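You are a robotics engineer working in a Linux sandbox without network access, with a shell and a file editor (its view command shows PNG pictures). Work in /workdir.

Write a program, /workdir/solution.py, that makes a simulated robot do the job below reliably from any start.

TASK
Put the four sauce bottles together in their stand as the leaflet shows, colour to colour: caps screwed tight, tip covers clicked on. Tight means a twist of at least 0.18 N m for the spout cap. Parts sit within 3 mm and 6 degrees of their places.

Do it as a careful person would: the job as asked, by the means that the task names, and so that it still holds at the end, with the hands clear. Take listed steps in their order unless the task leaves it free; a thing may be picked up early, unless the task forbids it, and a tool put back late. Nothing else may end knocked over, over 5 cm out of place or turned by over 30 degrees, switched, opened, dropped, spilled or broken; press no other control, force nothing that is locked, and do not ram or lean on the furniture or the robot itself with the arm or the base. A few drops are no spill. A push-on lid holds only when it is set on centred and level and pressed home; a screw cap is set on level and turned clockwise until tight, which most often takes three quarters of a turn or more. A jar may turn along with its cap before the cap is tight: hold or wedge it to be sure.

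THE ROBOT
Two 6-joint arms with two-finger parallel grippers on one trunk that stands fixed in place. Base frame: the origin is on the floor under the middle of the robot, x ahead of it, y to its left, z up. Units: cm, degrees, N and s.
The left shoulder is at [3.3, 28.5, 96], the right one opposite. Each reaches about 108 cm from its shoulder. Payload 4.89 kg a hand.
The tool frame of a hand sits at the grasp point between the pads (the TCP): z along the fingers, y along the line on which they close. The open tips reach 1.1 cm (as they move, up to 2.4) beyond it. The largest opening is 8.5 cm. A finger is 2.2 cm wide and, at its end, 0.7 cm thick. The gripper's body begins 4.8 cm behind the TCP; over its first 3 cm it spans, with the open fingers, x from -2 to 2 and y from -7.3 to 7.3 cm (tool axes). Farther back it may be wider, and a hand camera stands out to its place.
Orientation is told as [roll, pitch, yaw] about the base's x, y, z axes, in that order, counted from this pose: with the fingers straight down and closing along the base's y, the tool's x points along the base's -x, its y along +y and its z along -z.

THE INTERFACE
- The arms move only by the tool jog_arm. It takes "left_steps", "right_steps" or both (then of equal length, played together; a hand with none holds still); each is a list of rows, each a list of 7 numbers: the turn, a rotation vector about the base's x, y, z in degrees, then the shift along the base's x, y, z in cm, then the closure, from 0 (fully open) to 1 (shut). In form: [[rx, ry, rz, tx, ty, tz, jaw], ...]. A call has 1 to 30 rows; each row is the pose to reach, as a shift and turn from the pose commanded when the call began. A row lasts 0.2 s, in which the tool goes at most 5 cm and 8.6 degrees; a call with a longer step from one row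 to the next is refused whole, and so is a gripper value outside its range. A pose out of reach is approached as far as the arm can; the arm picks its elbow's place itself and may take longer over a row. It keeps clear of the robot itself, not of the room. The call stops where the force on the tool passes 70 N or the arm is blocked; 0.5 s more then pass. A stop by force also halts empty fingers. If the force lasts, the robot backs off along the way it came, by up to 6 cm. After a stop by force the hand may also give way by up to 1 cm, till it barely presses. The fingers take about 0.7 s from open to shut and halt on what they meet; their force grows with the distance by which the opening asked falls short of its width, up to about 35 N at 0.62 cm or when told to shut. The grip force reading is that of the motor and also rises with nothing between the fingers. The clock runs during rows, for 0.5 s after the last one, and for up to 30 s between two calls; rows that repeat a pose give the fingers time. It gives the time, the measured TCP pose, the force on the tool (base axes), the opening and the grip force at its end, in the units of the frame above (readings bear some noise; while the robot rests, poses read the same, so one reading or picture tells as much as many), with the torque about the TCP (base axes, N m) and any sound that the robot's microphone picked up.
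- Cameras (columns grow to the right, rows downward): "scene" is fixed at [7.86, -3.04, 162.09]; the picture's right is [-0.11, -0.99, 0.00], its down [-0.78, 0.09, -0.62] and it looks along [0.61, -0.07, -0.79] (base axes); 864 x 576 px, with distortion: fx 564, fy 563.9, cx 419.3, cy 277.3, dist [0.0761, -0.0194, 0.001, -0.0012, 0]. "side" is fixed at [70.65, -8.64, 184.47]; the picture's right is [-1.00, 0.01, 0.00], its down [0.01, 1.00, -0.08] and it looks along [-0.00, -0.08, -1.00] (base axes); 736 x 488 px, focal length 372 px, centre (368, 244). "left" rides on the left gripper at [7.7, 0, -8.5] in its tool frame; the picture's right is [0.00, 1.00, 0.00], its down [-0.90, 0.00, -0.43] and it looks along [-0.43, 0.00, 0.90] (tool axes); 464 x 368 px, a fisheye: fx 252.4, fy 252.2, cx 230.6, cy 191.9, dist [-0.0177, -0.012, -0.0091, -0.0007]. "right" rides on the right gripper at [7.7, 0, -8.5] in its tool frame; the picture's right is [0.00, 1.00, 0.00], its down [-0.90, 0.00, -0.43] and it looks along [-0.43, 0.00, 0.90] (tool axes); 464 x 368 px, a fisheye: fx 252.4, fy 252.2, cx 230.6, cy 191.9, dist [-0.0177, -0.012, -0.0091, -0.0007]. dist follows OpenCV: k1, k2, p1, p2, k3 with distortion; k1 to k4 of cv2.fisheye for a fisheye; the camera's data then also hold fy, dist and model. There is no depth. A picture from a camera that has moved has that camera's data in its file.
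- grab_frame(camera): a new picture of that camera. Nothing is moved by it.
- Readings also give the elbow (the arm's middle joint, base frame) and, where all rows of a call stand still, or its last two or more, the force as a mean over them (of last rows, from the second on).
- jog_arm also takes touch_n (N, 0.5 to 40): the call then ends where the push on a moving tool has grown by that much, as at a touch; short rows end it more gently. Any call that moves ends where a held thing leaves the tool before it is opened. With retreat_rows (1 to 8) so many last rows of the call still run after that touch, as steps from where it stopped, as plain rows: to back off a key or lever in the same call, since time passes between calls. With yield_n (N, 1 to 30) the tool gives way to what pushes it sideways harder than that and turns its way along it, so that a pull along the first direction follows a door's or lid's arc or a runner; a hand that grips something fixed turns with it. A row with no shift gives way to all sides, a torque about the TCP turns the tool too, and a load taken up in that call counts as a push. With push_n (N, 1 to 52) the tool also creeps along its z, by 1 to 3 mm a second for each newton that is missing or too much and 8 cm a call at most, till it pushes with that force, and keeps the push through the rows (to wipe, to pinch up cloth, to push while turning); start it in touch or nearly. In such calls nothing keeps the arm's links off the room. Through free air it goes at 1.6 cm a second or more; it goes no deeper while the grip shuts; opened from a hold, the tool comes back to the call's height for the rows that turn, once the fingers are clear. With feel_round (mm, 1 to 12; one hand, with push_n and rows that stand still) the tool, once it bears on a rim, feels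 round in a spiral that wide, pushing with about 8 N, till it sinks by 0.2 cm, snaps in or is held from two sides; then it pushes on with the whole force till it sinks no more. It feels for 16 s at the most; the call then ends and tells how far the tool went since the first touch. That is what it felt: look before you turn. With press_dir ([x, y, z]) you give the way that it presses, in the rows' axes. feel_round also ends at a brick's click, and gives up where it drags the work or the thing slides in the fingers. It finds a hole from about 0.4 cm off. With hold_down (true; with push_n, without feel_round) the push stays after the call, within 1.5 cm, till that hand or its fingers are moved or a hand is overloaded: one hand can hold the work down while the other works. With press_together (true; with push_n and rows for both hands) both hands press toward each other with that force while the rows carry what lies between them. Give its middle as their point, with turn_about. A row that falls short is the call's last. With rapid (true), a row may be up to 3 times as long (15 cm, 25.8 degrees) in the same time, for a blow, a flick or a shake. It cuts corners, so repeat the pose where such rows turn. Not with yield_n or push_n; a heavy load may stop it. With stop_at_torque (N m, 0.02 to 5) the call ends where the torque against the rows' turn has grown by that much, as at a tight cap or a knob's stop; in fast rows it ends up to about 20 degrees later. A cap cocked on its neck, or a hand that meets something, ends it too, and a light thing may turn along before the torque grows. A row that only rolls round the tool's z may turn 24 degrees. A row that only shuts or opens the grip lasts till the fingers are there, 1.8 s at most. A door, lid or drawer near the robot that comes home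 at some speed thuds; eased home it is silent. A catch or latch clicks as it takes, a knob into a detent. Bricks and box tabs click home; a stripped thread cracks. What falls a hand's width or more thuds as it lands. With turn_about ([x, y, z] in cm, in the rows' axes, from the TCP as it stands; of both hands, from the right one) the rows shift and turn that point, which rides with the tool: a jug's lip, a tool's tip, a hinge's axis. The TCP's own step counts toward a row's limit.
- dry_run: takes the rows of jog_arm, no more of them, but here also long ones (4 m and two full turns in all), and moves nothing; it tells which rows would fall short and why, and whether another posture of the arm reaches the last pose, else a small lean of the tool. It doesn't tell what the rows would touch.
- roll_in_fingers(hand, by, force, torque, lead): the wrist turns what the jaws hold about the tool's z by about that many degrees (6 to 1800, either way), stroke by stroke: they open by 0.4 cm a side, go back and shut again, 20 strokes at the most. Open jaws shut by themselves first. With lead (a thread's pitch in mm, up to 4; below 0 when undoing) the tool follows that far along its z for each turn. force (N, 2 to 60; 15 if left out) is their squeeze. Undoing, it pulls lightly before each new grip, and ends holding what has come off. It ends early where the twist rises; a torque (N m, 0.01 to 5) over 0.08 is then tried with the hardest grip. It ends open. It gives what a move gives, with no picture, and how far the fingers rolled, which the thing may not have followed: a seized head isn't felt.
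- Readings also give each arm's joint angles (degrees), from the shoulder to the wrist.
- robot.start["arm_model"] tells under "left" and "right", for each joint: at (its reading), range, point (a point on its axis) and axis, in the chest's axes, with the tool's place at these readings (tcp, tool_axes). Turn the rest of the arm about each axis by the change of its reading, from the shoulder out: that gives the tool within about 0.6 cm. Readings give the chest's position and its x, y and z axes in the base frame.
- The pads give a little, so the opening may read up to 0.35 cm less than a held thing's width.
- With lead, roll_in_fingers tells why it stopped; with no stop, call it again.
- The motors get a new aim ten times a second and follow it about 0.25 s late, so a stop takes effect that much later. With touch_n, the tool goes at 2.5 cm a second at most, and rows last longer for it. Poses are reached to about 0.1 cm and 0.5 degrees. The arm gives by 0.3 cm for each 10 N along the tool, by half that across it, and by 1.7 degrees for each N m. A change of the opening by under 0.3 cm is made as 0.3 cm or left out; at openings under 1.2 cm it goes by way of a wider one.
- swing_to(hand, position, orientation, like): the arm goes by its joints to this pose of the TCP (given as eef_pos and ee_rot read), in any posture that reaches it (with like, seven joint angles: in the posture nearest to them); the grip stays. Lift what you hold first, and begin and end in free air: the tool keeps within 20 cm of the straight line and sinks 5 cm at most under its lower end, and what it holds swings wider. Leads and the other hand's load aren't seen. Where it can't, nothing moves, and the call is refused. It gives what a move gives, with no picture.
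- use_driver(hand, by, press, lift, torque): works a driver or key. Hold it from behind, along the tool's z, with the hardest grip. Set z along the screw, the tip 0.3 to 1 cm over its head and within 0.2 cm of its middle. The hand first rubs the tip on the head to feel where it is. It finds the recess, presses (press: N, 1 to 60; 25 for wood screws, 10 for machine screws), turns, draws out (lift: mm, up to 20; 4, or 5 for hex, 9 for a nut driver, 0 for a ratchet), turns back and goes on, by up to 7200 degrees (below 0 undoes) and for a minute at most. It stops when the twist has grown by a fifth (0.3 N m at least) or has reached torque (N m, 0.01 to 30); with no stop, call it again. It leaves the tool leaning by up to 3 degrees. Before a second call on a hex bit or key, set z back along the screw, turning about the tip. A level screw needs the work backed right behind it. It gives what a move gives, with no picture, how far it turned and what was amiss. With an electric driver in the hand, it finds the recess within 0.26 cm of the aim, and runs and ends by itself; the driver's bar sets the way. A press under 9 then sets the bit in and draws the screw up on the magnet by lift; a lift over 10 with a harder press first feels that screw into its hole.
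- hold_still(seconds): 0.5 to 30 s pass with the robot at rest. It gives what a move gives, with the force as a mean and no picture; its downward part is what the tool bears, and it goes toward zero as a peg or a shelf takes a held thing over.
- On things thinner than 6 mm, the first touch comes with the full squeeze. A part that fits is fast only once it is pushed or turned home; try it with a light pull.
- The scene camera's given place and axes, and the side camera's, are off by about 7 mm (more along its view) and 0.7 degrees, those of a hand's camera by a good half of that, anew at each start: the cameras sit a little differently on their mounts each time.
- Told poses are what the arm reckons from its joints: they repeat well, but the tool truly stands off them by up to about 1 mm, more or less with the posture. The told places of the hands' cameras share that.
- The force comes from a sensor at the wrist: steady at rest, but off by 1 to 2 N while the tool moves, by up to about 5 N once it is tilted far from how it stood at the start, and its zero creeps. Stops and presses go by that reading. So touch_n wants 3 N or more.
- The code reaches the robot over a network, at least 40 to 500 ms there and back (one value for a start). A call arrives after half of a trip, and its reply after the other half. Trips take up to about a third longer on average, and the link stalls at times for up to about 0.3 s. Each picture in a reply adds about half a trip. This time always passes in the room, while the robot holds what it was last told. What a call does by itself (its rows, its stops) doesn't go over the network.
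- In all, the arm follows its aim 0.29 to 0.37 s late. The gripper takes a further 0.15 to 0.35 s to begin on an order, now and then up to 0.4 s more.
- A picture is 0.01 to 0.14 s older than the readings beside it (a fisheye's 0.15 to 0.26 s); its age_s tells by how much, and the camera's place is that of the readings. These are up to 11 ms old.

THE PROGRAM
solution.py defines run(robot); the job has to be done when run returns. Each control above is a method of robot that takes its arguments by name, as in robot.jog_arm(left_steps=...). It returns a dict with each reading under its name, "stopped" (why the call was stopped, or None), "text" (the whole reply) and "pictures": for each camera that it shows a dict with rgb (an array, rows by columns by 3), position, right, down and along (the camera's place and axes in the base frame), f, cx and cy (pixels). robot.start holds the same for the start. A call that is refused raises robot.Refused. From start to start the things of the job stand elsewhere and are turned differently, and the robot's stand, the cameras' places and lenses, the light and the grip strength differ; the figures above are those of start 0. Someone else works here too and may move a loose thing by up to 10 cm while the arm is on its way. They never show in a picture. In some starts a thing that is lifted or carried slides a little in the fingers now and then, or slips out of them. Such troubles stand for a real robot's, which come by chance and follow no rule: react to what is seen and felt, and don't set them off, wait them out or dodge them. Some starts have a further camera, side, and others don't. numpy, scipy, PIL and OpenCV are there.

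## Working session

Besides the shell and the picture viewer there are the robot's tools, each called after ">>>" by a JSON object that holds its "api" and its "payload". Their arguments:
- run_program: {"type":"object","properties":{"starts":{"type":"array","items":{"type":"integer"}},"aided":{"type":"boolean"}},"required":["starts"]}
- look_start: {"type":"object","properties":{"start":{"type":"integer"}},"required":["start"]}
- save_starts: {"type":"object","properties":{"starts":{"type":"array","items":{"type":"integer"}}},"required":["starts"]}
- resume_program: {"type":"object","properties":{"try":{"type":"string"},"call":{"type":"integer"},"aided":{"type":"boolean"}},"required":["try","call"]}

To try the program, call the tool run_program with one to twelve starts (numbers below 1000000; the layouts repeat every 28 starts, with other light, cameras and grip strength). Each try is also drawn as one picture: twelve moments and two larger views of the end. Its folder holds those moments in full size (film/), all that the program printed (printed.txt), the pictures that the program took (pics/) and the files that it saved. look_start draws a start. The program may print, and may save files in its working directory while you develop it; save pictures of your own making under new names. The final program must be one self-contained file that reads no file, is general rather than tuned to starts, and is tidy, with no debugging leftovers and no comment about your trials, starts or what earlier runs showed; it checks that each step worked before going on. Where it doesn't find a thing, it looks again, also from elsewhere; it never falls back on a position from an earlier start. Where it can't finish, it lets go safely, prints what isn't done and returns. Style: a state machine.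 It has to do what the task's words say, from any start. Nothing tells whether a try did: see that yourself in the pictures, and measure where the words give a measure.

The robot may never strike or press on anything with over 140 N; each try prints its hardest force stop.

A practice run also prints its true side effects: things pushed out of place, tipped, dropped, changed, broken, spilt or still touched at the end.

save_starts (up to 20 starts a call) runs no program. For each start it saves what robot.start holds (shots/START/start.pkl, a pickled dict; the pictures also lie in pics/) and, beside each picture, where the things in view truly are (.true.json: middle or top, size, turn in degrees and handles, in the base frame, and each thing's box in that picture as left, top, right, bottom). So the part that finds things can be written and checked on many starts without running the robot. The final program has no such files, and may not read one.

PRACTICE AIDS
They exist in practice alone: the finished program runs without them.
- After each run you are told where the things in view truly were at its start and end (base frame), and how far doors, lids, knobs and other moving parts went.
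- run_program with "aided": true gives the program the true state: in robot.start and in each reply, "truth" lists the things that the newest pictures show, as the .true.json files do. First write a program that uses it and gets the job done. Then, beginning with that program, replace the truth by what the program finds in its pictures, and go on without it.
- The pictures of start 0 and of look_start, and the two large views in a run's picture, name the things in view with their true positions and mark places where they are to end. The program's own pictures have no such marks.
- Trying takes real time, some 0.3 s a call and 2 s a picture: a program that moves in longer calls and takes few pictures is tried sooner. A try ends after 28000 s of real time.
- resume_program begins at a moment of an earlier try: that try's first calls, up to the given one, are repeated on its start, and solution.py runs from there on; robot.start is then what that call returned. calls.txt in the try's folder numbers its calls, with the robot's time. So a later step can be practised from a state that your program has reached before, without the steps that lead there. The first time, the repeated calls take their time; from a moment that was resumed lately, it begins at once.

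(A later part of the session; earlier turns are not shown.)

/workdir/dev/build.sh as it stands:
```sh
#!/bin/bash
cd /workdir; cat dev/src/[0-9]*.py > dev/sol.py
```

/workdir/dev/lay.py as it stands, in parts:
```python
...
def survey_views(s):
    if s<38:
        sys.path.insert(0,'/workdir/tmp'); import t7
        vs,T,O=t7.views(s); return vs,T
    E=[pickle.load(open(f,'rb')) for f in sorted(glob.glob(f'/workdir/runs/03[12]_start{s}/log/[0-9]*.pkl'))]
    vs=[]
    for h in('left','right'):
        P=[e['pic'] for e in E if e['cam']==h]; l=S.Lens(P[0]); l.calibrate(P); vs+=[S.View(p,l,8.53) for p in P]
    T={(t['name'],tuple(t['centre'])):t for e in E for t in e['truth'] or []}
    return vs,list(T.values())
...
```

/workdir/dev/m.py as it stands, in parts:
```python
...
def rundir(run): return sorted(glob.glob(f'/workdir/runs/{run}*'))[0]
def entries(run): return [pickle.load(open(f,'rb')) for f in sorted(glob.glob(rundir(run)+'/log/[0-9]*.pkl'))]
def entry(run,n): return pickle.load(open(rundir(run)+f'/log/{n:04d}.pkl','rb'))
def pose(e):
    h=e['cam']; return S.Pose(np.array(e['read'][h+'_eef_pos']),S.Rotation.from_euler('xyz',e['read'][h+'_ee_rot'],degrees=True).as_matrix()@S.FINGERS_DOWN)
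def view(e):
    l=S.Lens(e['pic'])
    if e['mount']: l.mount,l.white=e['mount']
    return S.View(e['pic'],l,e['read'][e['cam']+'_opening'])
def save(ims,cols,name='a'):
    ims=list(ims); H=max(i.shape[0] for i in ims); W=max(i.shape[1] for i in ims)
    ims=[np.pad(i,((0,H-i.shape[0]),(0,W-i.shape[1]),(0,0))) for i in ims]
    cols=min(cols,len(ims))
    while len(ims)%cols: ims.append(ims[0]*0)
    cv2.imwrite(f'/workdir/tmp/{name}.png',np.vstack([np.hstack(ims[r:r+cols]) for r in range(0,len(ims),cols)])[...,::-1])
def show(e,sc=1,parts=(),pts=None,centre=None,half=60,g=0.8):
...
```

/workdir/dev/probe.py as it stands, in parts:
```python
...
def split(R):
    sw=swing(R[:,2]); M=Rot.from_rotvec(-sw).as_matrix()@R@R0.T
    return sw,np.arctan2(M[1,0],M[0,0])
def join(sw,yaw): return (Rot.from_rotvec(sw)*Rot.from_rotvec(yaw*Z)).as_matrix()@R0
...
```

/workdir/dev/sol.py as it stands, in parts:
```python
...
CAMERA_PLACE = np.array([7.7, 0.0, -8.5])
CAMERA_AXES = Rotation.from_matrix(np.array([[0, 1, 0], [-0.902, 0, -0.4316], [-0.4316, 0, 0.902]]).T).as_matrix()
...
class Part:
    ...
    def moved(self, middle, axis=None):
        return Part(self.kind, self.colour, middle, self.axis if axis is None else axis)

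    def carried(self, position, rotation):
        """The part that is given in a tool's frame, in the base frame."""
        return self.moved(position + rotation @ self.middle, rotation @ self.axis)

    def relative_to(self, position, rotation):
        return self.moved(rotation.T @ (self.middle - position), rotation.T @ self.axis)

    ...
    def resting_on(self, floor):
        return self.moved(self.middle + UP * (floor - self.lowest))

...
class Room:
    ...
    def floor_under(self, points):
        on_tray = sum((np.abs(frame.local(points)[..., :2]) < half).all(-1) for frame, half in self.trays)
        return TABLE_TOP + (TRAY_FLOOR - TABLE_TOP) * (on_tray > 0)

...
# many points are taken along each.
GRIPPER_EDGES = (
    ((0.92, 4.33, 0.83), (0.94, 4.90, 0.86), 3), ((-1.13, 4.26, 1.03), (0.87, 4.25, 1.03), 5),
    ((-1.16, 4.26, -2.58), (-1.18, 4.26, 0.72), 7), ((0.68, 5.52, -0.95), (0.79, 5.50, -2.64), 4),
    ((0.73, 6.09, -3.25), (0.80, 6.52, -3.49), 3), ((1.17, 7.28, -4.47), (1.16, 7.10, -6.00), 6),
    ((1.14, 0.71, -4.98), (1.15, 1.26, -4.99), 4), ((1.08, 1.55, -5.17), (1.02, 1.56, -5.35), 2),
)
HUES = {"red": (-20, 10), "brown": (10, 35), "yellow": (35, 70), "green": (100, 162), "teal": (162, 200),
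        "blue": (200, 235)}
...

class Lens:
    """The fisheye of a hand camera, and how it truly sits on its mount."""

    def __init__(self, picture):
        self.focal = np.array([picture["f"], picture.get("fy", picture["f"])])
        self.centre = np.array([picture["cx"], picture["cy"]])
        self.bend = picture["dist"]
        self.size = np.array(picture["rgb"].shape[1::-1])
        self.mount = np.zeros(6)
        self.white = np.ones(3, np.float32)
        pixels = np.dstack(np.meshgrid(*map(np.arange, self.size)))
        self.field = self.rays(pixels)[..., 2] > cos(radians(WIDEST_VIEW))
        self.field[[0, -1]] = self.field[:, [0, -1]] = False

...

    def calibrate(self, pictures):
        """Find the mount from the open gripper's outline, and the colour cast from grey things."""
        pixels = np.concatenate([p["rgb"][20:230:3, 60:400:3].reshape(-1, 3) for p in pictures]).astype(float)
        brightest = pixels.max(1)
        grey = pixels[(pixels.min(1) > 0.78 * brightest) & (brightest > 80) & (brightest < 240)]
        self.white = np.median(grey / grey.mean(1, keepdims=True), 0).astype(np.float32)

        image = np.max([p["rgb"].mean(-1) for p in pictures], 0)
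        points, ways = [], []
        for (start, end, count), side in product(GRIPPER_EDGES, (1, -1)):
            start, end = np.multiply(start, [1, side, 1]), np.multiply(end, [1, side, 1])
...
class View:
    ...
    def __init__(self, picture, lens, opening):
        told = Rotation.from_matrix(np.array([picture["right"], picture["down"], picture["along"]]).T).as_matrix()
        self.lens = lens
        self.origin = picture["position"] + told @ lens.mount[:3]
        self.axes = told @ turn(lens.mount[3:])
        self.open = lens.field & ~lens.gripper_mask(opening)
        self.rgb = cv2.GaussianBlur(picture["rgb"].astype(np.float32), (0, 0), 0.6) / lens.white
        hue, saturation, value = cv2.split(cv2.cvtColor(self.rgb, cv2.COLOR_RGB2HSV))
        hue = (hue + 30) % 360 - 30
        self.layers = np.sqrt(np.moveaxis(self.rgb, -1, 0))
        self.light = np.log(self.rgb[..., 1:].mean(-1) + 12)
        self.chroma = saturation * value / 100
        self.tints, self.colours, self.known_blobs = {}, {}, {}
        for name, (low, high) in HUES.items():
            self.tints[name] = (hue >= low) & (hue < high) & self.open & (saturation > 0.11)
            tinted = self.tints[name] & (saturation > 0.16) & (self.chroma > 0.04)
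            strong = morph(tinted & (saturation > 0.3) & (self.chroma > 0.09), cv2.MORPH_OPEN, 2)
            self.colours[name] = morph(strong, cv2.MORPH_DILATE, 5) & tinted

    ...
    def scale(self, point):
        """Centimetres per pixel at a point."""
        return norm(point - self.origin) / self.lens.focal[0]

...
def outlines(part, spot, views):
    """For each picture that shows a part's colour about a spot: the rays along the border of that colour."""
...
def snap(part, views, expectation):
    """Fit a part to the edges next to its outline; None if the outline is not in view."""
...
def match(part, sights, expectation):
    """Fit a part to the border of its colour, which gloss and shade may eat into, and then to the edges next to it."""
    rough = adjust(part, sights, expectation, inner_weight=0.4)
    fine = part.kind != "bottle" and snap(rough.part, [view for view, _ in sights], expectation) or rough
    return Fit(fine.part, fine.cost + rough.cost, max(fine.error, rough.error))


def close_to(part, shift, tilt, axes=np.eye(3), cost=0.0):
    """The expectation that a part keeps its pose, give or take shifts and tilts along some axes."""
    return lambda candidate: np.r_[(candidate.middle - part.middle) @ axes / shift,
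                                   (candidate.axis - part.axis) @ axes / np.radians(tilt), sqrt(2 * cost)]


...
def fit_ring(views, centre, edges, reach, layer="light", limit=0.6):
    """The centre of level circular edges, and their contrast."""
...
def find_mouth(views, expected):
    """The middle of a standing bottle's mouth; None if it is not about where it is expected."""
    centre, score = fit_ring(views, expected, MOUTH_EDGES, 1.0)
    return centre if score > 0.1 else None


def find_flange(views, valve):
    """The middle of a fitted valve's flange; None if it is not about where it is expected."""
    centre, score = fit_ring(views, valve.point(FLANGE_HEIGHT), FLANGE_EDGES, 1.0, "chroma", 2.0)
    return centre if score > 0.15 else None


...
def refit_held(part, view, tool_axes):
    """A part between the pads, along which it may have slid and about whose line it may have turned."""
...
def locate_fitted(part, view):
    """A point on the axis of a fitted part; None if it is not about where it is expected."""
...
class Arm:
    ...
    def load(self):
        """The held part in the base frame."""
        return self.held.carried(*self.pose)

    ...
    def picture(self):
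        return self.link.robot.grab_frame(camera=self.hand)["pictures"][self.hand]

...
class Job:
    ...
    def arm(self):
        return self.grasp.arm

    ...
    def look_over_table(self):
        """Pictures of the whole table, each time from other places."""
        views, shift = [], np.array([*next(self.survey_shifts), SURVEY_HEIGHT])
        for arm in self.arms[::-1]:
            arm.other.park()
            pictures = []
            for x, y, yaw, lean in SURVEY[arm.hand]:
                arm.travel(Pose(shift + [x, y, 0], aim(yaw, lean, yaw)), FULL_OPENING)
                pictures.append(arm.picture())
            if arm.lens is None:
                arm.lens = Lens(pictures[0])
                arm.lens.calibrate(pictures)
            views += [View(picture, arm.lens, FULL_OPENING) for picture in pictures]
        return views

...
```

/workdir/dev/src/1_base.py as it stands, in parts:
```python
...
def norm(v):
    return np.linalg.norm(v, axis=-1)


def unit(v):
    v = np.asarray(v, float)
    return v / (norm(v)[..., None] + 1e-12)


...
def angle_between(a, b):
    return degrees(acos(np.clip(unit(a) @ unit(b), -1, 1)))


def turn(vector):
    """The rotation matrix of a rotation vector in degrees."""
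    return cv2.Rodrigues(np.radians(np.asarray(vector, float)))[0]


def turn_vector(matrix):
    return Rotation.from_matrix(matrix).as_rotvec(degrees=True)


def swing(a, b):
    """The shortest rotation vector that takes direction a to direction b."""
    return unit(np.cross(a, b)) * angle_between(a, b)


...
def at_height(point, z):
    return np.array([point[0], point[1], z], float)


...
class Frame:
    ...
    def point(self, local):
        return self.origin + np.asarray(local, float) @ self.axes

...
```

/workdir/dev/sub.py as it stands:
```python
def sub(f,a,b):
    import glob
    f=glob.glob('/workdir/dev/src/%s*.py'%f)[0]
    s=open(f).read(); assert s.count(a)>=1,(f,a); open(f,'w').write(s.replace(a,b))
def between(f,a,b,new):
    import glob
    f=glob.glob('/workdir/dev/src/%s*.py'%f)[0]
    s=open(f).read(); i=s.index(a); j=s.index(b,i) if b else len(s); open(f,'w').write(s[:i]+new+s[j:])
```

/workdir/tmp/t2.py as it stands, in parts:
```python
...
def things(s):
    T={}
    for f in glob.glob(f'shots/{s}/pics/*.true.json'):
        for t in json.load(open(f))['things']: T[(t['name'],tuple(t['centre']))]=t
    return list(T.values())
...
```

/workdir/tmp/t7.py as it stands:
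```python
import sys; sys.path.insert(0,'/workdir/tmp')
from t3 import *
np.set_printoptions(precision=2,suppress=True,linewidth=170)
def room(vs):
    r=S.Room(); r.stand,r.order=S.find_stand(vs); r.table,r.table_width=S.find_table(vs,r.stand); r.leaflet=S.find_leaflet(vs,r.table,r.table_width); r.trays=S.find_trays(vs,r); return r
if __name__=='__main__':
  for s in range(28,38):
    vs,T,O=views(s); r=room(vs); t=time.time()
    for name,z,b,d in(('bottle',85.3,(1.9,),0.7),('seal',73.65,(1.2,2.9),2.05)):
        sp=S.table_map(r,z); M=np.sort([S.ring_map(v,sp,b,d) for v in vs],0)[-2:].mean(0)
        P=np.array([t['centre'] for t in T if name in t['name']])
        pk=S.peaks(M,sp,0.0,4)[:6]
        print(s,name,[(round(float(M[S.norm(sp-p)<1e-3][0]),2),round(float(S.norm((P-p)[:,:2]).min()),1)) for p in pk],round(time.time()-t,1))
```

View /workdir/tmp/a.png

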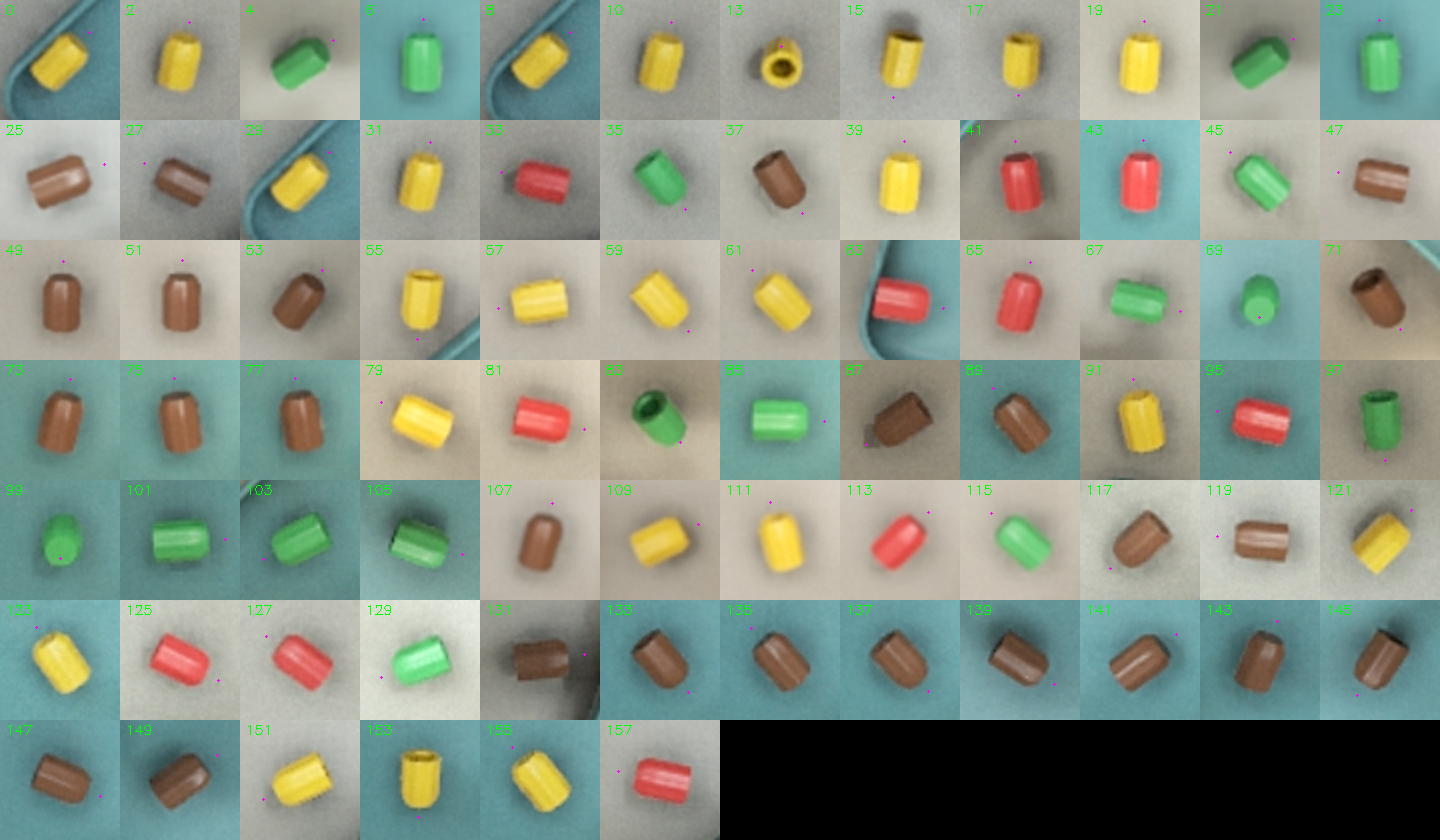

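```bash
cd /workdir/dev; cat > /tmp/c5.py <<'E'
from m import *
from math import *
D=[e for e in pickle.load(open('/workdir/tmp/covers.pkl','rb')) if e['state'] in('find_part','pick_up')]
F=pickle.load(open('/workdir/tmp/coverfits.pkl','rb'))
def margin(q,views,room):
    floor=room.floor_under(q.middle); sights=S.outlines(q,q.middle,views)
    if not sights: return np.nan,np.nan,np.nan
    def at_rest(c): return np.r_[(c.lowest-floor)/0.05,(c.axis-S.unit(c.axis*S.FLAT))/0.02]
    a=S.match(q,sights,at_rest); b=S.match(q.moved(q.middle,-q.axis),sights,at_rest)
    fa=S.snap(a.part,views,at_rest); fb=S.snap(b.part,views,at_rest)
    return b.cost-a.cost,fb.cost-fa.cost,fa.cost
A=[];B=[]
for i,e in enumerate(D):
    if e['state']=='find_part':
        q=F[i]; v0=view(e)
        if q and 60<q.tilt<120: A.append((i,*margin(q,[v0],e['room']),S.angle_between(v0.origin-q.middle,q.axis)))
    elif q and 60<q.tilt<120:
        v=view(e); B.append((i,*margin(q,[v],e['room']),S.angle_between(v.origin-q.middle,q.axis),*margin(q,[v,v0],e['room'])))
A=np.array(A);B=np.array(B)
print(A[np.argsort(A[:,1])][:10].round(1),np.median(A,0)); print(B[np.argsort(B[:,5])][:12].round(1),np.nanmedian(B,0))
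ims=[]
for i in (151,152): ims.append(show(dict(D[i],tag=str(i)),5,pts=[F[151].point(2.4)],centre=F[151].middle,half=30))
e=entry('042_start64',849); ims.append(show(e,5,centre=e['held'].carried(*pose(e)).middle,half=30))
for i in A[np.argsort(A[:,1])][:2,0].astype(int): ims.append(show(dict(D[i],tag=str(i)),5,pts=[F[i].point(2.4)],centre=F[i].middle,half=30))
save(ims,5)
E
./py /tmp/c5.py
```

```text
[[105.    0.1  -0.2   7.3  97. ]
 [ 83.    0.3   0.1   3.4 135.2]
 [109.    1.1  -0.1   1.9  80. ]
 [ 17.    1.1   0.2   2.3 117. ]
 [155.    1.6   1.1   4.7  74.1]
 [153.    1.6  -0.2   2.8 114.6]
 [ 57.    1.7   0.7   1.8  93.4]
 [ 63.    2.5   0.6   6.   92.1]
 [ 71.    2.6   1.9   1.3 122.8]
 [ 55.    2.7   1.1   1.8 111.5]] [79.    4.21  2.24  1.24 79.55]
[[146.   -0.8  -0.2   6.   26.4 -11.1  -6.4  23.1]
 [140.   -0.1  -0.    6.9  26.  -11.   -7.5  30.7]
 [152.   -1.8  -1.2   6.   26.6  -8.   -4.1  16.2]
 [158.   -0.2  -0.6   6.9  26.5  -7.2  -3.5  23.2]
 [132.   -0.9  -0.6   6.4  32.8  -5.2  -4.   28.1]
 [136.   -0.7  -0.5   6.6  26.5  -1.8   0.6  15.1]
 [ 58.   -1.5  -1.    6.3  27.1  -1.5   0.3  10.7]
 [156.   -0.   -0.2   4.8  79.3  -1.4   5.4  26.3]
 [ 80.   -0.8  -0.7   8.2  26.2   0.2  -0.   10.6]
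 [ 62.   -0.8  -1.1   8.3  26.3   0.9   0.3  10.8]
 [144.   -0.6  -0.2   6.9  26.2   1.4   1.5  11.9]
 [154.    0.9   0.1   3.4 116.    1.5   0.2   6.7]] [80.   -0.12 -0.13  4.36 26.59  5.52  2.93  8.33]
```

View /workdir/tmp/a.png

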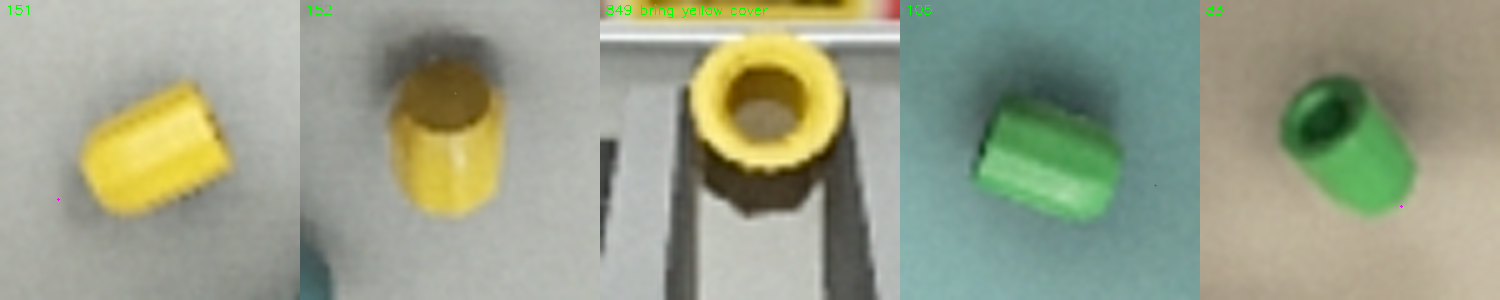

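```bash
cd /workdir/dev; cat > /tmp/c6.py <<'E'
from m import *
from math import *
from collections import defaultdict
D=[e for e in pickle.load(open('/workdir/tmp/covers.pkl','rb')) if e['state'] in('find_part','pick_up')]
F=pickle.load(open('/workdir/tmp/coverfits.pkl','rb'))
R=defaultdict(list);M={}
for i,e in enumerate(D):
    if e['state']=='find_part': q=F[i]; v0=view(e); e0=e
    elif q and 60<q.tilt<120:
        v=view(e)
        if S.angle_between(v.origin-q.middle,v0.origin-q.middle)<25: continue
        s=S.outlines(q,q.middle,[v,v0])
        if len(s)<2: continue
        f=S.match(q,s,S.close_to(q,2.0,(10,10,1)))
        R[e['run']].append((round(f.part.middle[2]-q.middle[2],2),round(f.cost))); M[e['run']]=e['mount'][0]
for k in R: print(k,M[k],' '.join(f'{a}/{b}' for a,b in R[k]))
E
./py /tmp/c6.py; ls ../runs/042_start64; grep -i -m3 'chest' ../runs/042_start64/*.txt | head
```

```text
035_start29 [-0.1  -0.21 -0.62 -0.13  0.05 -0.25] -0.07/10
035_start41 [ 0.06  0.52 -0.01 -0.19  0.17 -0.22] 0.04/21
036_start29 [-0.14 -0.21 -0.62 -0.13  0.19 -0.32] -0.03/12 -0.01/20 -0.08/30
036_start31 [ 0.3  -0.19 -0.19 -0.27 -0.01 -0.  ] -0.04/8
036_start41 [ 0.06  0.52 -0.01 -0.18  0.17 -0.21] 0.01/21
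036_start51 [-0.4   0.36  1.65 -0.33  0.18  0.12] 0.0/13
037_start29 [-0.1  -0.22 -0.62 -0.17  0.05 -0.24] -0.03/9 -0.06/11 -0.04/14 0.08/4
037_start31 [ 0.29 -0.19 -0.2  -0.27  0.04 -0.01] 0.01/10 -0.14/12 -0.03/8 -0.03/16
037_start38 [-0.02 -0.12 -0.49 -0.62  0.24 -0.08] -0.02/11 -0.02/7 -0.03/6 -0.03/23 -0.06/23 0.09/11
037_start42 [-0.55  0.13  0.63 -0.36  0.29 -0.07] 0.0/7 -0.03/9 0.0/9 -0.07/23 -0.21/16 -0.01/8
042_start60 [ 0.05  0.    0.37 -0.13  0.17 -0.48] -0.03/11 -0.0/12 -0.05/8 -0.06/14 -0.03/28
042_start62 [ 0.35 -0.02 -0.53 -0.52  0.27 -0.07] 0.04/10 0.01/12 -0.01/12 -0.03/8
042_start63 [ 0.26  0.08  0.25 -0.2   0.03  0.09] -0.03/11 0.07/19 0.03/12 -0.03/4 -0.01/9
042_start64 [-0.17  0.56  0.41 -0.24 -0.24 -0.27] -0.22/39 -0.22/16 -0.27/40 -0.46/30 -0.15/13 -0.3/17 -0.26/10 -0.3/29
calls.txt
log
printed.txt
solution.py
trace.txt
```

```bash
cd /workdir/dev; cat > nud.sh <<'E'
#!/bin/bash
# tries per set_on
for d in /workdir/runs/$1*; do echo -n "$(basename $d): "; awk '{ if($2=="set_on"){ if($0~/touch_n/) n++ } else if(n){printf "%d ",n; n=0} }' $d/trace.txt; echo; done
E
chmod +x nud.sh; ./nud.sh 037; ./nud.sh 042; for s in 60 62 63 64 65; do echo -n "$s "; grep push_seal ../runs/042_start$s/trace.txt | grep touch_n | sed -E 's/.*-> \[[^,]*, [^,]*, ([^]]*)\].*F \[[^,]*, [^,]*, ([^]]*)\].*/\1(\2)/' | tr '\n' ' '; echo; done; cat > /tmp/c7.py <<'E'
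from m import *
ims=[]
for run in ('042_start64','042_start63'):
    fs=sorted(glob.glob(rundir(run)+'/log/[0-9]*.pkl'))[:7]
    e=[x for x in (pickle.load(open(f,'rb')) for f in fs) if x['cam']=='right'][1]
    m=entry(run,int(os.path.basename(sorted(glob.glob(rundir(run)+'/log/[0-9]*.pkl'))[-1])[:4]))['mount']; e['mount']=m
    P=pose(e); pts=[P.position+P.rotation@(np.multiply(a,[1,s,1])*t+np.multiply(b,[1,s,1])*(1-t)) for a,b,c in S.GRIPPER_EDGES for s in(1,-1) for t in np.linspace(0,1,c)]
    ims.append(show(e,3,pts=pts)[450:,150:1250])
save(ims,1)
E
./py /tmp/c7.py
```

```text
037_start29: 1 1 1 1 1 1 1 1 1 1 1 1 1 1 1 1 1 1 1 2 
037_start31: 1 1 1 1 1 1 1 1 1 1 1 1 1 1 1 1 2 1 1 1 
037_start38: 1 1 1 1 1 1 1 1 1 1 1 1 1 1 1 1 5 13 2 2 1 
037_start42: 1 1 1 1 1 1 1 1 1 1 13 13 1 1 1 1 1 1 5 2 8 2 
042_start56: 1 1 1 1 1 1 1 
042_start58: 1 1 1 1 1 1 1 
042_start60: 1 1 1 1 1 1 1 1 1 1 1 1 1 1 1 1 1 3 1 1 
042_start61: 1 1 1 1 1 1 1 1 1 1 1 
042_start62: 1 1 1 1 1 1 1 1 1 1 1 1 1 1 1 1 1 1 1 1 
042_start63: 1 1 1 1 1 1 1 1 1 1 1 1 1 6 3 1 1 1 1 1 
042_start64: 1 1 1 1 1 1 1 1 1 1 1 1 4 4 1 6 1 2 13 5 5 
042_start65: 1 1 1 1 1 1 1 1 1 1 1 1 6 6 6 
60 88.02(3.8) 86.53(16.5) 86.94(14.7) 88.01(2.3) 86.5(16.1) 86.76(9.0) 
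62 86.8(9.6) 86.81(9.2) 87.81(0.0) 86.62(13.7) 87.76(-1.8) 86.59(14.9) 
63 88.05(2.4) 86.67(16.7) 88.1(3.2) 87.94(9.2) 86.32(25.2) 86.93(13.7) 86.98(11.1) 
64 87.96(0.3) 86.64(14.3) 86.96(12.2) 86.76(8.6) 86.91(2.8) 
65 86.94(13.5) 86.77(9.5) 87.97(1.5) 86.91(17.7) 87.15(14.2) 86.36(26.0) 
```

View /workdir/tmp/a.png

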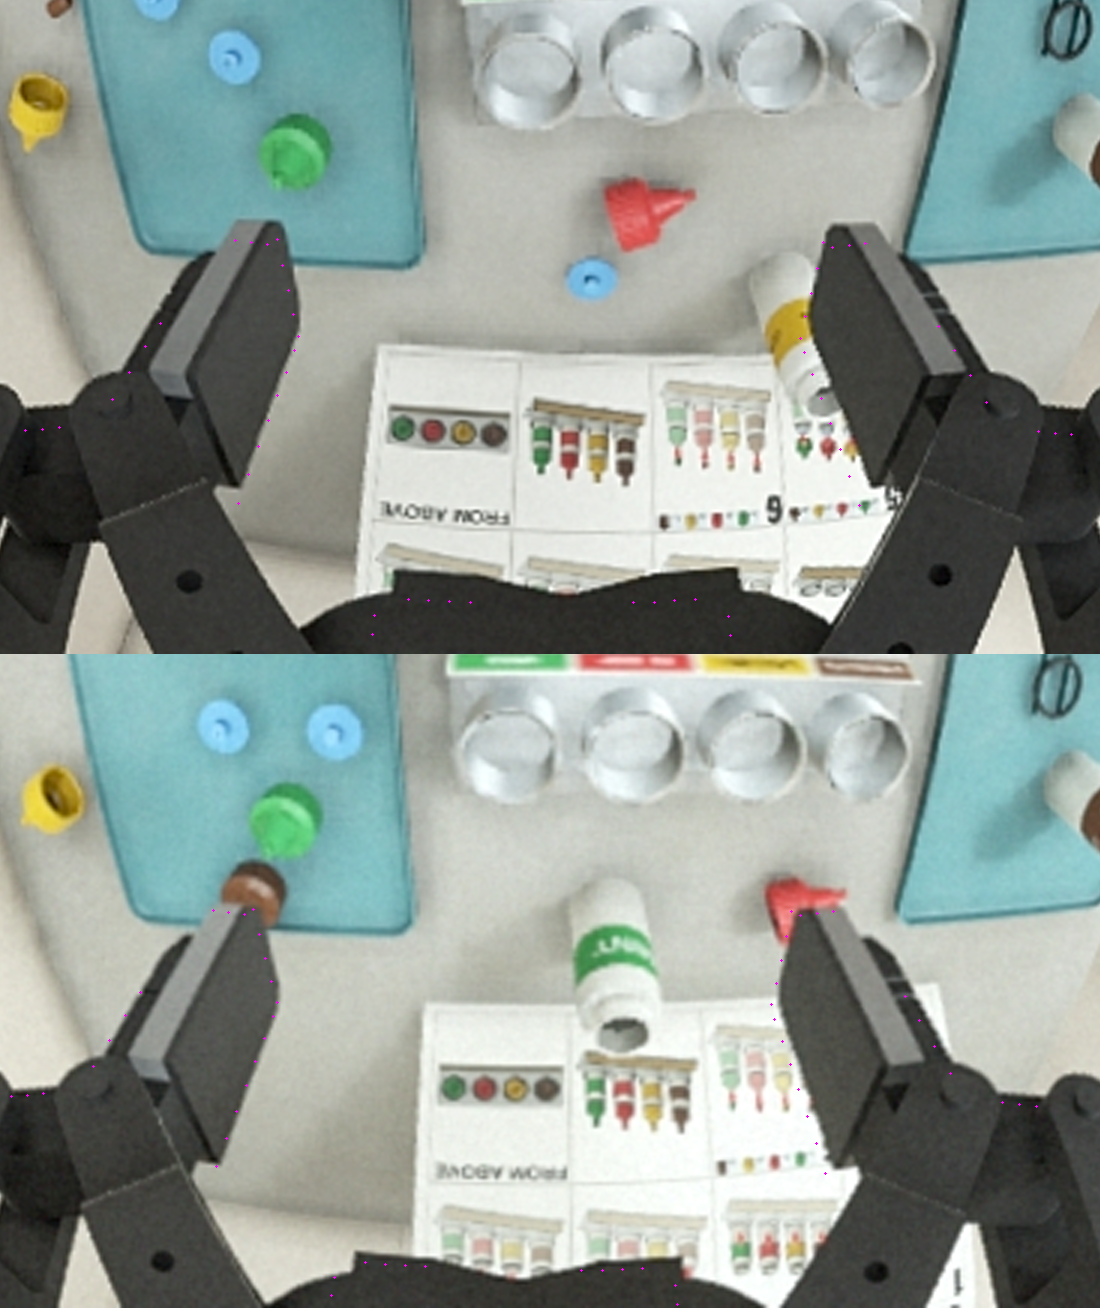

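```bash
cd /workdir/dev; cat > /tmp/c8.py <<'E'
from m import *
for run in ('042_start64','042_start63'):
    print(run)
    for e in entries(run)[:60:4]:
        P=pose(e); p=e['pic']; told=np.array([p["right"], p["down"], p["along"]]).T
        print(e['n'],e['state'],e['cam'],P.rotation.T@(np.array(p['position'])-P.position)-S.CAMERA_PLACE,S.turn_vector(S.CAMERA_AXES.T@P.rotation.T@told),p.get('age_s'),e['mount'] and e['mount'][0])
E
./py /tmp/c8.py | cut -c1-150
```

```text
042_start64
4 survey left [0.01 0.   0.03] [ 0.02 -0.03  0.  ] 0.208 None
15 survey right [0.3  0.09 0.16] [-0.01 -0.01 -0.04] 0.203 None
23 pick_up right [0.28 0.08 0.16] [ 0.03 -0.03 -0.01] 0.199 [-0.17  0.56  0.41 -0.24 -0.24 -0.27]
42 pick_up left [ 0.01 -0.01  0.04] [ 0.01  0.04 -0.03] 0.195 [ 0.22  0.02  0.5  -0.65  0.06  0.06]
62 pick_up right [0.3  0.08 0.15] [ 0.04  0.01 -0.05] 0.193 [-0.17  0.56  0.41 -0.24 -0.24 -0.27]
80 pick_up right [0.29 0.07 0.15] [-0.01  0.02 -0.04] 0.199 [-0.17  0.56  0.41 -0.24 -0.24 -0.27]
97 pick_up right [0.28 0.08 0.15] [ 0.11 -0.08 -0.04] 0.203 [-0.17  0.56  0.41 -0.24 -0.24 -0.27]
119 pick_up right [0.26 0.09 0.16] [ 0.02 -0.01 -0.04] 0.184 [-0.17  0.56  0.41 -0.24 -0.24 -0.27]
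139 pick_up right [0.25 0.09 0.18] [ 0.12 -0.05 -0.08] 0.193 [-0.17  0.56  0.41 -0.24 -0.24 -0.27]
160 pick_up right [0.28 0.09 0.15] [0.11 0.04 0.02] 0.208 [-0.17  0.56  0.41 -0.24 -0.24 -0.27]
187 check_fit right [0.3  0.07 0.17] [-0.02  0.05  0.02] 0.187 [-0.17  0.56  0.41 -0.24 -0.24 -0.27]
205 check_fit right [0.3  0.09 0.17] [-0.   -0.01  0.02] 0.18 [-0.17  0.56  0.41 -0.24 -0.24 -0.27]
222 check_fit right [0.3  0.06 0.17] [-0.    0.01 -0.05] 0.19 [-0.17  0.56  0.41 -0.24 -0.24 -0.27]
240 check_fit right [0.28 0.07 0.14] [ 0.05 -0.03 -0.03] 0.194 [-0.17  0.56  0.41 -0.24 -0.24 -0.27]
257 bring left [0.02 0.01 0.05] [-0.01  0.03 -0.06] 0.193 [ 0.22  0.02  0.5  -0.65  0.06  0.06]
042_start63
5 survey left [0.01 0.   0.01] [ 0.07 -0.04  0.06] 0.221 None
16 survey right [0.09 0.12 0.06] [ 0.   -0.14  0.02] 0.26 None
24 pick_up right [0.08 0.09 0.06] [ 0.06 -0.06  0.02] 0.234 [ 0.26  0.08  0.25 -0.2   0.03  0.09]
40 pick_up right [0.07 0.06 0.05] [ 0.06 -0.08  0.01] 0.242 [ 0.26  0.08  0.25 -0.2   0.03  0.09]
57 pick_up right [0.06 0.1  0.07] [ 0.08 -0.07  0.07] 0.231 [ 0.26  0.08  0.25 -0.2   0.03  0.09]
73 pick_up right [0.06 0.06 0.04] [ 0.18 -0.06  0.05] 0.258 [ 0.26  0.08  0.25 -0.2   0.03  0.09]
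90 pick_up right [0.09 0.07 0.08] [ 0.14 -0.06  0.05] 0.236 [ 0.26  0.08  0.25 -0.2   0.03  0.09]
112 pick_up right [0.09 0.07 0.06] [ 0.16 -0.09  0.03] 0.26 [ 0.26  0.08  0.25 -0.2   0.03  0.09]
134 pick_up right [0.09 0.07 0.07] [ 0.14 -0.01  0.03] 0.256 [ 0.26  0.08  0.25 -0.2   0.03  0.09]
155 pick_up right [0.08 0.05 0.08] [-0.01  0.03  0.01] 0.256 [ 0.26  0.08  0.25 -0.2   0.03  0.09]
174 pick_up right [0.08 0.07 0.06] [ 0.05 -0.08 -0.02] 0.231 [ 0.26  0.08  0.25 -0.2   0.03  0.09]
190 pick_up right [0.09 0.08 0.08] [-0.02 -0.09  0.05] 0.234 [ 0.26  0.08  0.25 -0.2   0.03  0.09]
207 pick_up right [0.08 0.09 0.08] [ 0.   -0.04  0.06] 0.257 [ 0.26  0.08  0.25 -0.2   0.03  0.09]
224 pick_up right [0.08 0.07 0.07] [ 0.01 -0.05  0.09] 0.243 [ 0.26  0.08  0.25 -0.2   0.03  0.09]
241 pick_up right [0.09 0.08 0.06] [-0.   -0.06  0.  ] 0.249 [ 0.26  0.08  0.25 -0.2   0.03  0.09]
```

```bash
cd /workdir/dev; cat > /tmp/c9.py <<'E'
from m import *
for f in sorted(glob.glob('/workdir/shots/*/start.pkl'))[:60]:
    d=pickle.load(open(f,'rb')); o=[]
    for h in S.HANDS:
        p=d['pictures'][h]; R=S.Rotation.from_euler('xyz',d[h+'_ee_rot'],degrees=True).as_matrix()@S.FINGERS_DOWN; told=np.array([p["right"], p["down"], p["along"]]).T
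        o+=[S.norm(R.T@(np.array(p['position'])-d[h+'_eef_pos'])-S.CAMERA_PLACE),S.norm(S.turn_vector(S.CAMERA_AXES.T@R.T@told))]
    print(f.split('/')[-2],np.array(o),end='; ')
print()
for d in sorted(glob.glob('/workdir/runs/03[67]*')+glob.glob('/workdir/runs/042*')):
    fs=sorted(glob.glob(d+'/log/[0-9]*.pkl'))[:7]; o={}
    for f in fs:
        e=pickle.load(open(f,'rb')); P=pose(e); o[e['cam']]=P.rotation.T@(np.array(e['pic']['position'])-P.position)-S.CAMERA_PLACE
    print(d[-7:],o['right'],o['left'])
E
./py /tmp/c9.py
```

```text
0 [0.15 0.06 0.02 0.1 ]; 1 [0.11 0.14 0.04 0.13]; 10 [0.17 0.08 0.06 0.08]; 11 [0.15 0.18 0.05 0.19]; 12 [0.13 0.14 0.05 0.16]; 13 [0.12 0.12 0.05 0.09]; 14 [0.15 0.12 0.06 0.12]; 15 [0.16 0.14 0.05 0.17]; 16 [0.15 0.14 0.04 0.13]; 17 [0.17 0.11 0.07 0.11]; 18 [0.13 0.2  0.04 0.17]; 19 [0.12 0.01 0.04 0.03]; 2 [0.12 0.18 0.05 0.2 ]; 20 [0.14 0.13 0.05 0.11]; 21 [0.14 0.1  0.04 0.08]; 22 [0.14 0.06 0.05 0.08]; 23 [0.12 0.08 0.05 0.06]; 24 [0.15 0.12 0.07 0.14]; 25 [0.12 0.12 0.06 0.11]; 26 [0.13 0.08 0.06 0.1 ]; 27 [0.16 0.1  0.05 0.07]; 3 [0.13 0.03 0.04 0.08]; 4 [0.14 0.11 0.04 0.13]; 5 [0.14 0.14 0.02 0.13]; 6 [0.14 0.09 0.06 0.08]; 7 [0.13 0.09 0.04 0.13]; 8 [0.12 0.19 0.05 0.24]; 9 [0.1  0.13 0.05 0.12]; 
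start29 [0.1  0.05 0.06] [-0.02  0.03  0.03]
start31 [0.09 0.1  0.1 ] [-0.1   0.02  0.22]
start41 [0.09 0.04 0.05] [0.04 0.03 0.06]
start51 [0.05 0.05 0.09] [0.   0.01 0.03]
start29 [0.08 0.04 0.08] [0.01 0.03 0.04]
start31 [0.1  0.09 0.07] [-0.09  0.04  0.22]
start38 [0.07 0.07 0.04] [0.02 0.01 0.02]
start42 [0.08 0.06 0.06] [-0.01  0.03  0.04]
start56 [0.11 0.06 0.07] [-0.    0.03  0.03]
start58 [0.1  0.07 0.08] [-0.    0.01  0.05]
start60 [0.06 0.06 0.1 ] [0.01 0.03 0.01]
start61 [ 0.08 -0.    0.06] [-0.03  0.02  0.02]
start62 [0.06 0.04 0.05] [-0.01  0.02  0.06]
start63 [0.1  0.07 0.07] [0.02 0.02 0.05]
start64 [0.27 0.07 0.14] [0.02 0.01 0.03]
start65 [0.05 0.07 0.07] [ 0.03 -0.01  0.04]
```

```bash
cd /workdir/dev; sed -e 's/^R=defaultdict(list);M={}/R=defaultdict(list);M={}\nview0=view\ndef view(e):\n    v=view0(e); P=pose(e); v.origin=v.origin+float(sys.argv[1])*(P.eye-e["pic"]["position"]); return v/' -e "s/print(k,M\[k\],.*/print(k,np.median(R[k],0),end='; ')/" /tmp/c6.py > /tmp/c6b.py; for k in 0 1; do ./py /tmp/c6b.py $k; echo; done
```

```text
035_start29 [-0.07 10.  ]; 035_start41 [ 0.04 21.  ]; 036_start29 [-0.03 20.  ]; 036_start31 [-0.04  8.  ]; 036_start41 [ 0.01 21.  ]; 036_start51 [ 0. 13.]; 037_start29 [-0.04 10.  ]; 037_start31 [-0.03 11.  ]; 037_start38 [-0.03 11.  ]; 037_start42 [-0.02  9.  ]; 042_start60 [-0.03 12.  ]; 042_start62 [ 0. 11.]; 042_start63 [-0.01 11.  ]; 042_start64 [-0.27 23.  ]; 
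035_start29 [0.05 9.  ]; 035_start41 [ 0.07 21.  ]; 036_start29 [ 0.05 13.  ]; 036_start31 [0.08 8.  ]; 036_start41 [ 0.08 26.  ]; 036_start51 [ 0.11 12.  ]; 037_start29 [0.08 9.5 ]; 037_start31 [0.05 7.  ]; 037_start38 [ 0.08 12.5 ]; 037_start42 [ 0.07 11.  ]; 042_start60 [ 0.07 12.  ]; 042_start62 [0.08 9.5 ]; 042_start63 [ 0.12 10.  ]; 042_start64 [0.16 9.  ]; 
```

```bash
cd /workdir/dev; cat > /tmp/c10.py <<'E'
from m import *
out=[]
for d in sorted(glob.glob('/workdir/runs/037*')+glob.glob('/workdir/runs/042*')):
    prev=None; G={}
    for f in sorted(glob.glob(d+'/log/[0-9]*.pkl')):
        e=pickle.load(open(f,'rb')); k=e['kind']; p=e['part']
        if e['state'] not in('find_part','pick_up','bring','check_fit') or not e['mount']: continue
        v=view(e); P=pose(e); c=None; room=e['room']
        if e['state'] in('find_part','pick_up'):
            if p.tilt>7: continue
            if k=='bottle': c=S.find_mouth([v],p.top)
            if k=='seal':
                c,s=S.fit_ring([v],S.at_height(p.middle,S.RIB_TOP+.25),S.SEAL_EDGES,1.0); c=c if s>.15 else None
            if k=='valve': c=S.find_flange([v],p.moved(p.middle,S.UP).resting_on(room.floor_under(p.middle)))
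            if e['state']=='find_part': prev=e['n']
            key=(k,prev)
        elif e['state']=='check_fit' and k in('bottle','valve'): c=S.locate_fitted(room.fitted[k,e['sauce']],v); key=('f'+k,e['sauce'])
        elif e['state']=='bring' and k in('seal','cap'): kk=S.GOES_ON[k]; c=S.locate_fitted(room.fitted[kk,e['sauce']],v); key=('f'+kk,e['sauce'])
        if c is not None: G.setdefault(key,[]).append(dict(c=c,o=v.origin,R=P.rotation,tcp=P.position,off=P.eye-e['pic']['position'],cam=e['cam']))
    out+=[(d[-2:],key[0],g[0],g[1]) for key,g in G.items() if len(g)>=2 and S.norm(g[0]['c']-g[1]['c'])<0.9]
pickle.dump(out,open('/workdir/tmp/pairs.pkl','wb')); print(len(out))
E
./py /tmp/c10.py; cat > /tmp/c11.py <<'E'
from m import *
from scipy.optimize import least_squares
D=pickle.load(open('/workdir/tmp/pairs.pkl','rb')); K=['bottle','seal','valve','fbottle','fvalve']
def pt(g,x,k,kind):
    ray=S.turn(g['R']@x[3:6])@(g['c']-g['o']); o=g['o']+k*g['off']; f=g['tcp']+g['R'][:,2]
    o=f+S.turn(g['R']@x[3:6])@(o-f)+g['R']@x[:3]
    return (o+ray*(g['c'][2]+x[6+K.index(kind)]-o[2])/ray[2])[:2]
def res(x,k,D): return np.array([pt(a,x,k,kind)-pt(b,x,k,kind) for _,kind,a,b in D])
for cam in S.HANDS:
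  E=[d for d in D if d[2]['cam']==d[3]['cam']==cam and d[1][0]!='f']
  for k in(0,1):
    r=least_squares(lambda x:np.r_[res(x,k,E).ravel(),x*[.1,.1,.1,.05,.05,.05,.5,.5,.5,.5,.5]],np.zeros(11),loss='soft_l1',f_scale=.05)
    print(cam,len(E),k,'before %.3f after %.3f'%(S.norm(res(np.zeros(11),k,E)).mean(),S.norm(res(r.x,k,E)).mean()),r.x)
    if cam=='right': print('   ',' '.join('%s:%.2f/%.2f'%(s,S.norm(res(0*r.x,k,[d for d in E if d[0]==s])).mean(),S.norm(res(r.x,k,[d for d in E if d[0]==s])).mean()) for s in sorted({d[0] for d in E})))
E
./py /tmp/c11.py
```

```text
226
right 132 0 before 0.058 after 0.035 [-0.   -0.06 -0.06 -0.07 -0.02 -0.09 -0.06 -0.03  0.07  0.    0.  ]
    29:0.06/0.03 31:0.04/0.03 38:0.05/0.02 42:0.05/0.02 56:0.06/0.03 58:0.07/0.03 60:0.04/0.03 61:0.05/0.03 62:0.04/0.03 63:0.04/0.02 64:0.17/0.14 65:0.05/0.03
right 132 1 before 0.053 after 0.027 [ 0.07  0.03 -0.    0.05  0.03  0.11 -0.08  0.01  0.07  0.    0.  ]
    29:0.06/0.03 31:0.05/0.02 38:0.05/0.02 42:0.04/0.02 56:0.05/0.03 58:0.05/0.04 60:0.06/0.03 61:0.04/0.03 62:0.06/0.02 63:0.05/0.02 64:0.06/0.03 65:0.07/0.02
left 14 0 before 0.033 after 0.029 [ 0.06 -0.17 -0.02 -0.04  0.23  0.03 -0.01  0.    0.    0.    0.  ]
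left 14 1 before 0.031 after 0.024 [ 0.08 -0.14 -0.06 -0.21  0.13  0.05 -0.01  0.   -0.    0.    0.  ]
```

```bash
cd /workdir/dev; cat > /tmp/e2.py <<'E'
from sub import *
between('3_','GRIPPER_EDGES = (','HUES =','''GRIPPER_EDGES = (
    ((0.99, 4.33, 0.83), (1.01, 4.90, 0.86), 3), ((-1.06, 4.26, 1.03), (0.94, 4.25, 1.03), 5),
    ((-1.09, 4.26, -2.58), (-1.11, 4.26, 0.72), 7), ((0.75, 5.52, -0.95), (0.86, 5.50, -2.64), 4),
    ((0.80, 6.09, -3.25), (0.87, 6.52, -3.49), 3), ((1.24, 7.28, -4.47), (1.23, 7.10, -6.00), 6),
    ((1.21, 0.71, -4.98), (1.22, 1.26, -4.99), 4), ((1.15, 1.55, -5.17), (1.09, 1.56, -5.35), 2),
)
''')
sub('3_','''class Lens:''','''def told_axes(picture):
    return Rotation.from_matrix(np.array([picture["right"], picture["down"], picture["along"]]).T).as_matrix()


class Lens:''')
sub('3_','''        self.mount = np.zeros(6)
''','''        self.offset = np.zeros(3)  # from the told place to CAMERA_PLACE, in the camera's axes
        self.mount = np.zeros(6)  # from there to the true place and axes
''')
sub('3_','''    def calibrate(self, pictures):
        """Find the mount from the open gripper's outline, and the colour cast from grey things."""
''','''    def calibrate(self, pictures, poses):
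        """Find the mount from the open gripper's outline, and the colour cast from grey things."""
        self.offset = np.mean([(pose.eye - p["position"]) @ told_axes(p) for p, pose in zip(pictures, poses)], 0)
''')
sub('3_','''        told = Rotation.from_matrix(np.array([picture["right"], picture["down"], picture["along"]]).T).as_matrix()
        self.lens = lens
        self.origin = picture["position"] + told @ lens.mount[:3]
        self.axes = told @ turn(lens.mount[3:])
''','''        self.lens = lens
        self.origin = picture["position"] + told_axes(picture) @ (lens.offset + lens.mount[:3])
        self.axes = told_axes(picture) @ turn(lens.mount[3:])
''')
sub('8_','''            pictures = []
''','''            pictures, poses = [], []
''')
sub('8_','''                pictures.append(arm.picture())
''','''                pictures.append(arm.picture())
                poses.append(arm.pose)
''')
sub('8_','calibrate(pictures)','calibrate(pictures, poses)')
E
./py /tmp/e2.py; ./build.sh
python - <<'E'
s=open('/workdir/dev/m.py').read()
s=s.replace("    if e['mount']: l.mount,l.white=e['mount']\n","""    if e['mount']:
        l.mount,l.white=e['mount'][:2]
        if len(e['mount'])>2: l.offset=e['mount'][2]
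        else: l.offset=(pose(e).eye-e['pic']['position'])@S.told_axes(e['pic']); l.mount=l.mount+np.r_[0.07*S.CAMERA_AXES[0],0,0,0]
""")
s=s.replace("def entries(run): return [pickle.load(open(f,'rb')) for","""def load(f):
    e=pickle.load(open(f,'rb'))
    if e['pic']['rgb'].ndim==1: e['pic']['rgb']=cv2.imdecode(e['pic']['rgb'],1)
    return e
def entries(run): return [load(f) for""").replace("return pickle.load(open(rundir(run)+f'/log/{n:04d}.pkl','rb'))","return load(rundir(run)+f'/log/{n:04d}.pkl')")
open('/workdir/dev/m.py','w').write(s)
s=open('/workdir/dev/lay.py').read()
s=s.replace("l.calibrate(P)","l.calibrate(P,[pose(e) for e in E if e['cam']==h])")
open('/workdir/dev/lay.py','w').write(s)
E
grep -n calibrate ../tmp/t7.py
cat > /tmp/c12.py <<'E'
from m import *
from collections import defaultdict
H=defaultdict(list);Z=[]
for d in sorted(glob.glob('/workdir/runs/037*')+glob.glob('/workdir/runs/042*')):
    prev=None; top={}
    for f in sorted(glob.glob(d+'/log/[0-9]*.pkl')):
        e=load(f); k=e['kind']; room=e['room']
        if e['state']=='bring' and prev=='pick_up':
            P=pose(e); v=view(e); s=S.refit_held(e['held'].carried(*P),v,P.rotation)
            if s: s=s.relative_to(*P); H[k].append(np.r_[s.middle-e['held'].middle,S.swing(e['held'].axis,s.axis)])
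            else: print('none',d[-2:],e['n'],k)
        elif e['state']=='bring' and k=='cover':
            P=pose(e); v=view(e); cap=room.fitted['cap',e['sauce']]
            if v.scale(cap.middle)<0.1:
                c=S.locate_fitted(cap,v)
                if c is not None: Z.append(np.r_[((c-cap.middle)@room.stand.axes.T)[:2],S.angle_between(v.origin-c,S.UP),(S.unit(c-v.origin)@room.stand.axes.T)[:2],int(d[-2:])])
        prev=e['state']
for k in H: print(k,len(H[k]),np.median(H[k],0),np.std(H[k],0))
Z=np.array(Z); print(Z[np.argsort(Z[:,2])].round(2)); print(np.median(Z,0))
E
./py /tmp/c12.py
```

```text
none 42 251 valve
none 42 311 valve
none 64 757 cover
bottle 47 [-0.06 -0.01 -0.03  0.05 -0.33  0.  ] [0.07 0.01 0.03 0.12 0.31 0.  ]
seal 43 [0.01 0.01 0.   0.   0.   0.  ] [0.04 0.03 0.   0.   0.   0.  ]
valve 39 [-0.02 -0.01 -0.02  0.   -0.48  0.  ] [0.06 0.02 0.04 0.1  0.47 0.  ]
cap 35 [-0.02 -0.   -0.01  0.09 -0.11  0.  ] [0.06 0.02 0.06 0.2  0.56 0.  ]
cover 35 [-0.01 -0.   -0.01 -0.02  0.21  0.01] [0.04 0.02 0.02 0.12 1.68 0.12]
[[ 0.01  0.   11.7   0.02  0.2  38.  ]
 [ 0.03 -0.16 15.09 -0.06  0.25 29.  ]
 [-0.03 -0.01 16.22 -0.01  0.28 60.  ]
 [ 0.04 -0.12 22.25 -0.09  0.37 29.  ]
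 [-0.08 -0.03 22.38 -0.01  0.38 31.  ]
 [ 0.03 -0.2  22.43 -0.01  0.38 62.  ]
 [ 0.04 -0.14 22.51 -0.01  0.38 31.  ]
 [ 0.12 -0.05 22.6  -0.09  0.37 29.  ]
 [-0.03 -0.1  22.61 -0.01  0.38 31.  ]
 [-0.09 -0.29 22.8  -0.01  0.39 62.  ]
 [ 0.04 -0.05 22.82 -0.    0.39 60.  ]
 [ 0.02 -0.25 22.85 -0.01  0.39 62.  ]
 [-0.08 -0.03 23.28 -0.01  0.4  60.  ]
 [-0.02 -0.02 23.35 -0.01  0.4  63.  ]
 [-0.01 -0.01 23.4  -0.1   0.38 60.  ]
 [ 0.03  0.06 23.41 -0.01  0.4  62.  ]
 [ 0.06 -0.02 23.74 -0.01  0.4  63.  ]
 [ 0.03  0.01 23.79 -0.11  0.39 63.  ]
 [ 0.07  0.13 23.84 -0.    0.4  63.  ]
 [ 0.1  -0.13 23.92 -0.07  0.4  42.  ]
 [ 0.03  0.01 24.74 -0.02  0.42 38.  ]
 [ 0.01 -0.13 31.04  0.03  0.51 42.  ]
 [ 0.02 -0.13 58.76  0.02  0.85 38.  ]
 [ 0.06 -0.09 61.63  0.    0.88 38.  ]
 [-0.   -0.07 65.41  0.03  0.91 38.  ]
 [ 0.02 -0.06 65.99 -0.05  0.91 42.  ]
 [-0.01 -0.1  65.99 -0.04  0.91 42.  ]
 [ 0.01 -0.02 68.13  0.01  0.93 31.  ]
 [ 0.   -0.19 68.28 -0.01  0.93 29.  ]]
[ 0.02 -0.06 23.4  -0.01  0.4  42.  ]
```

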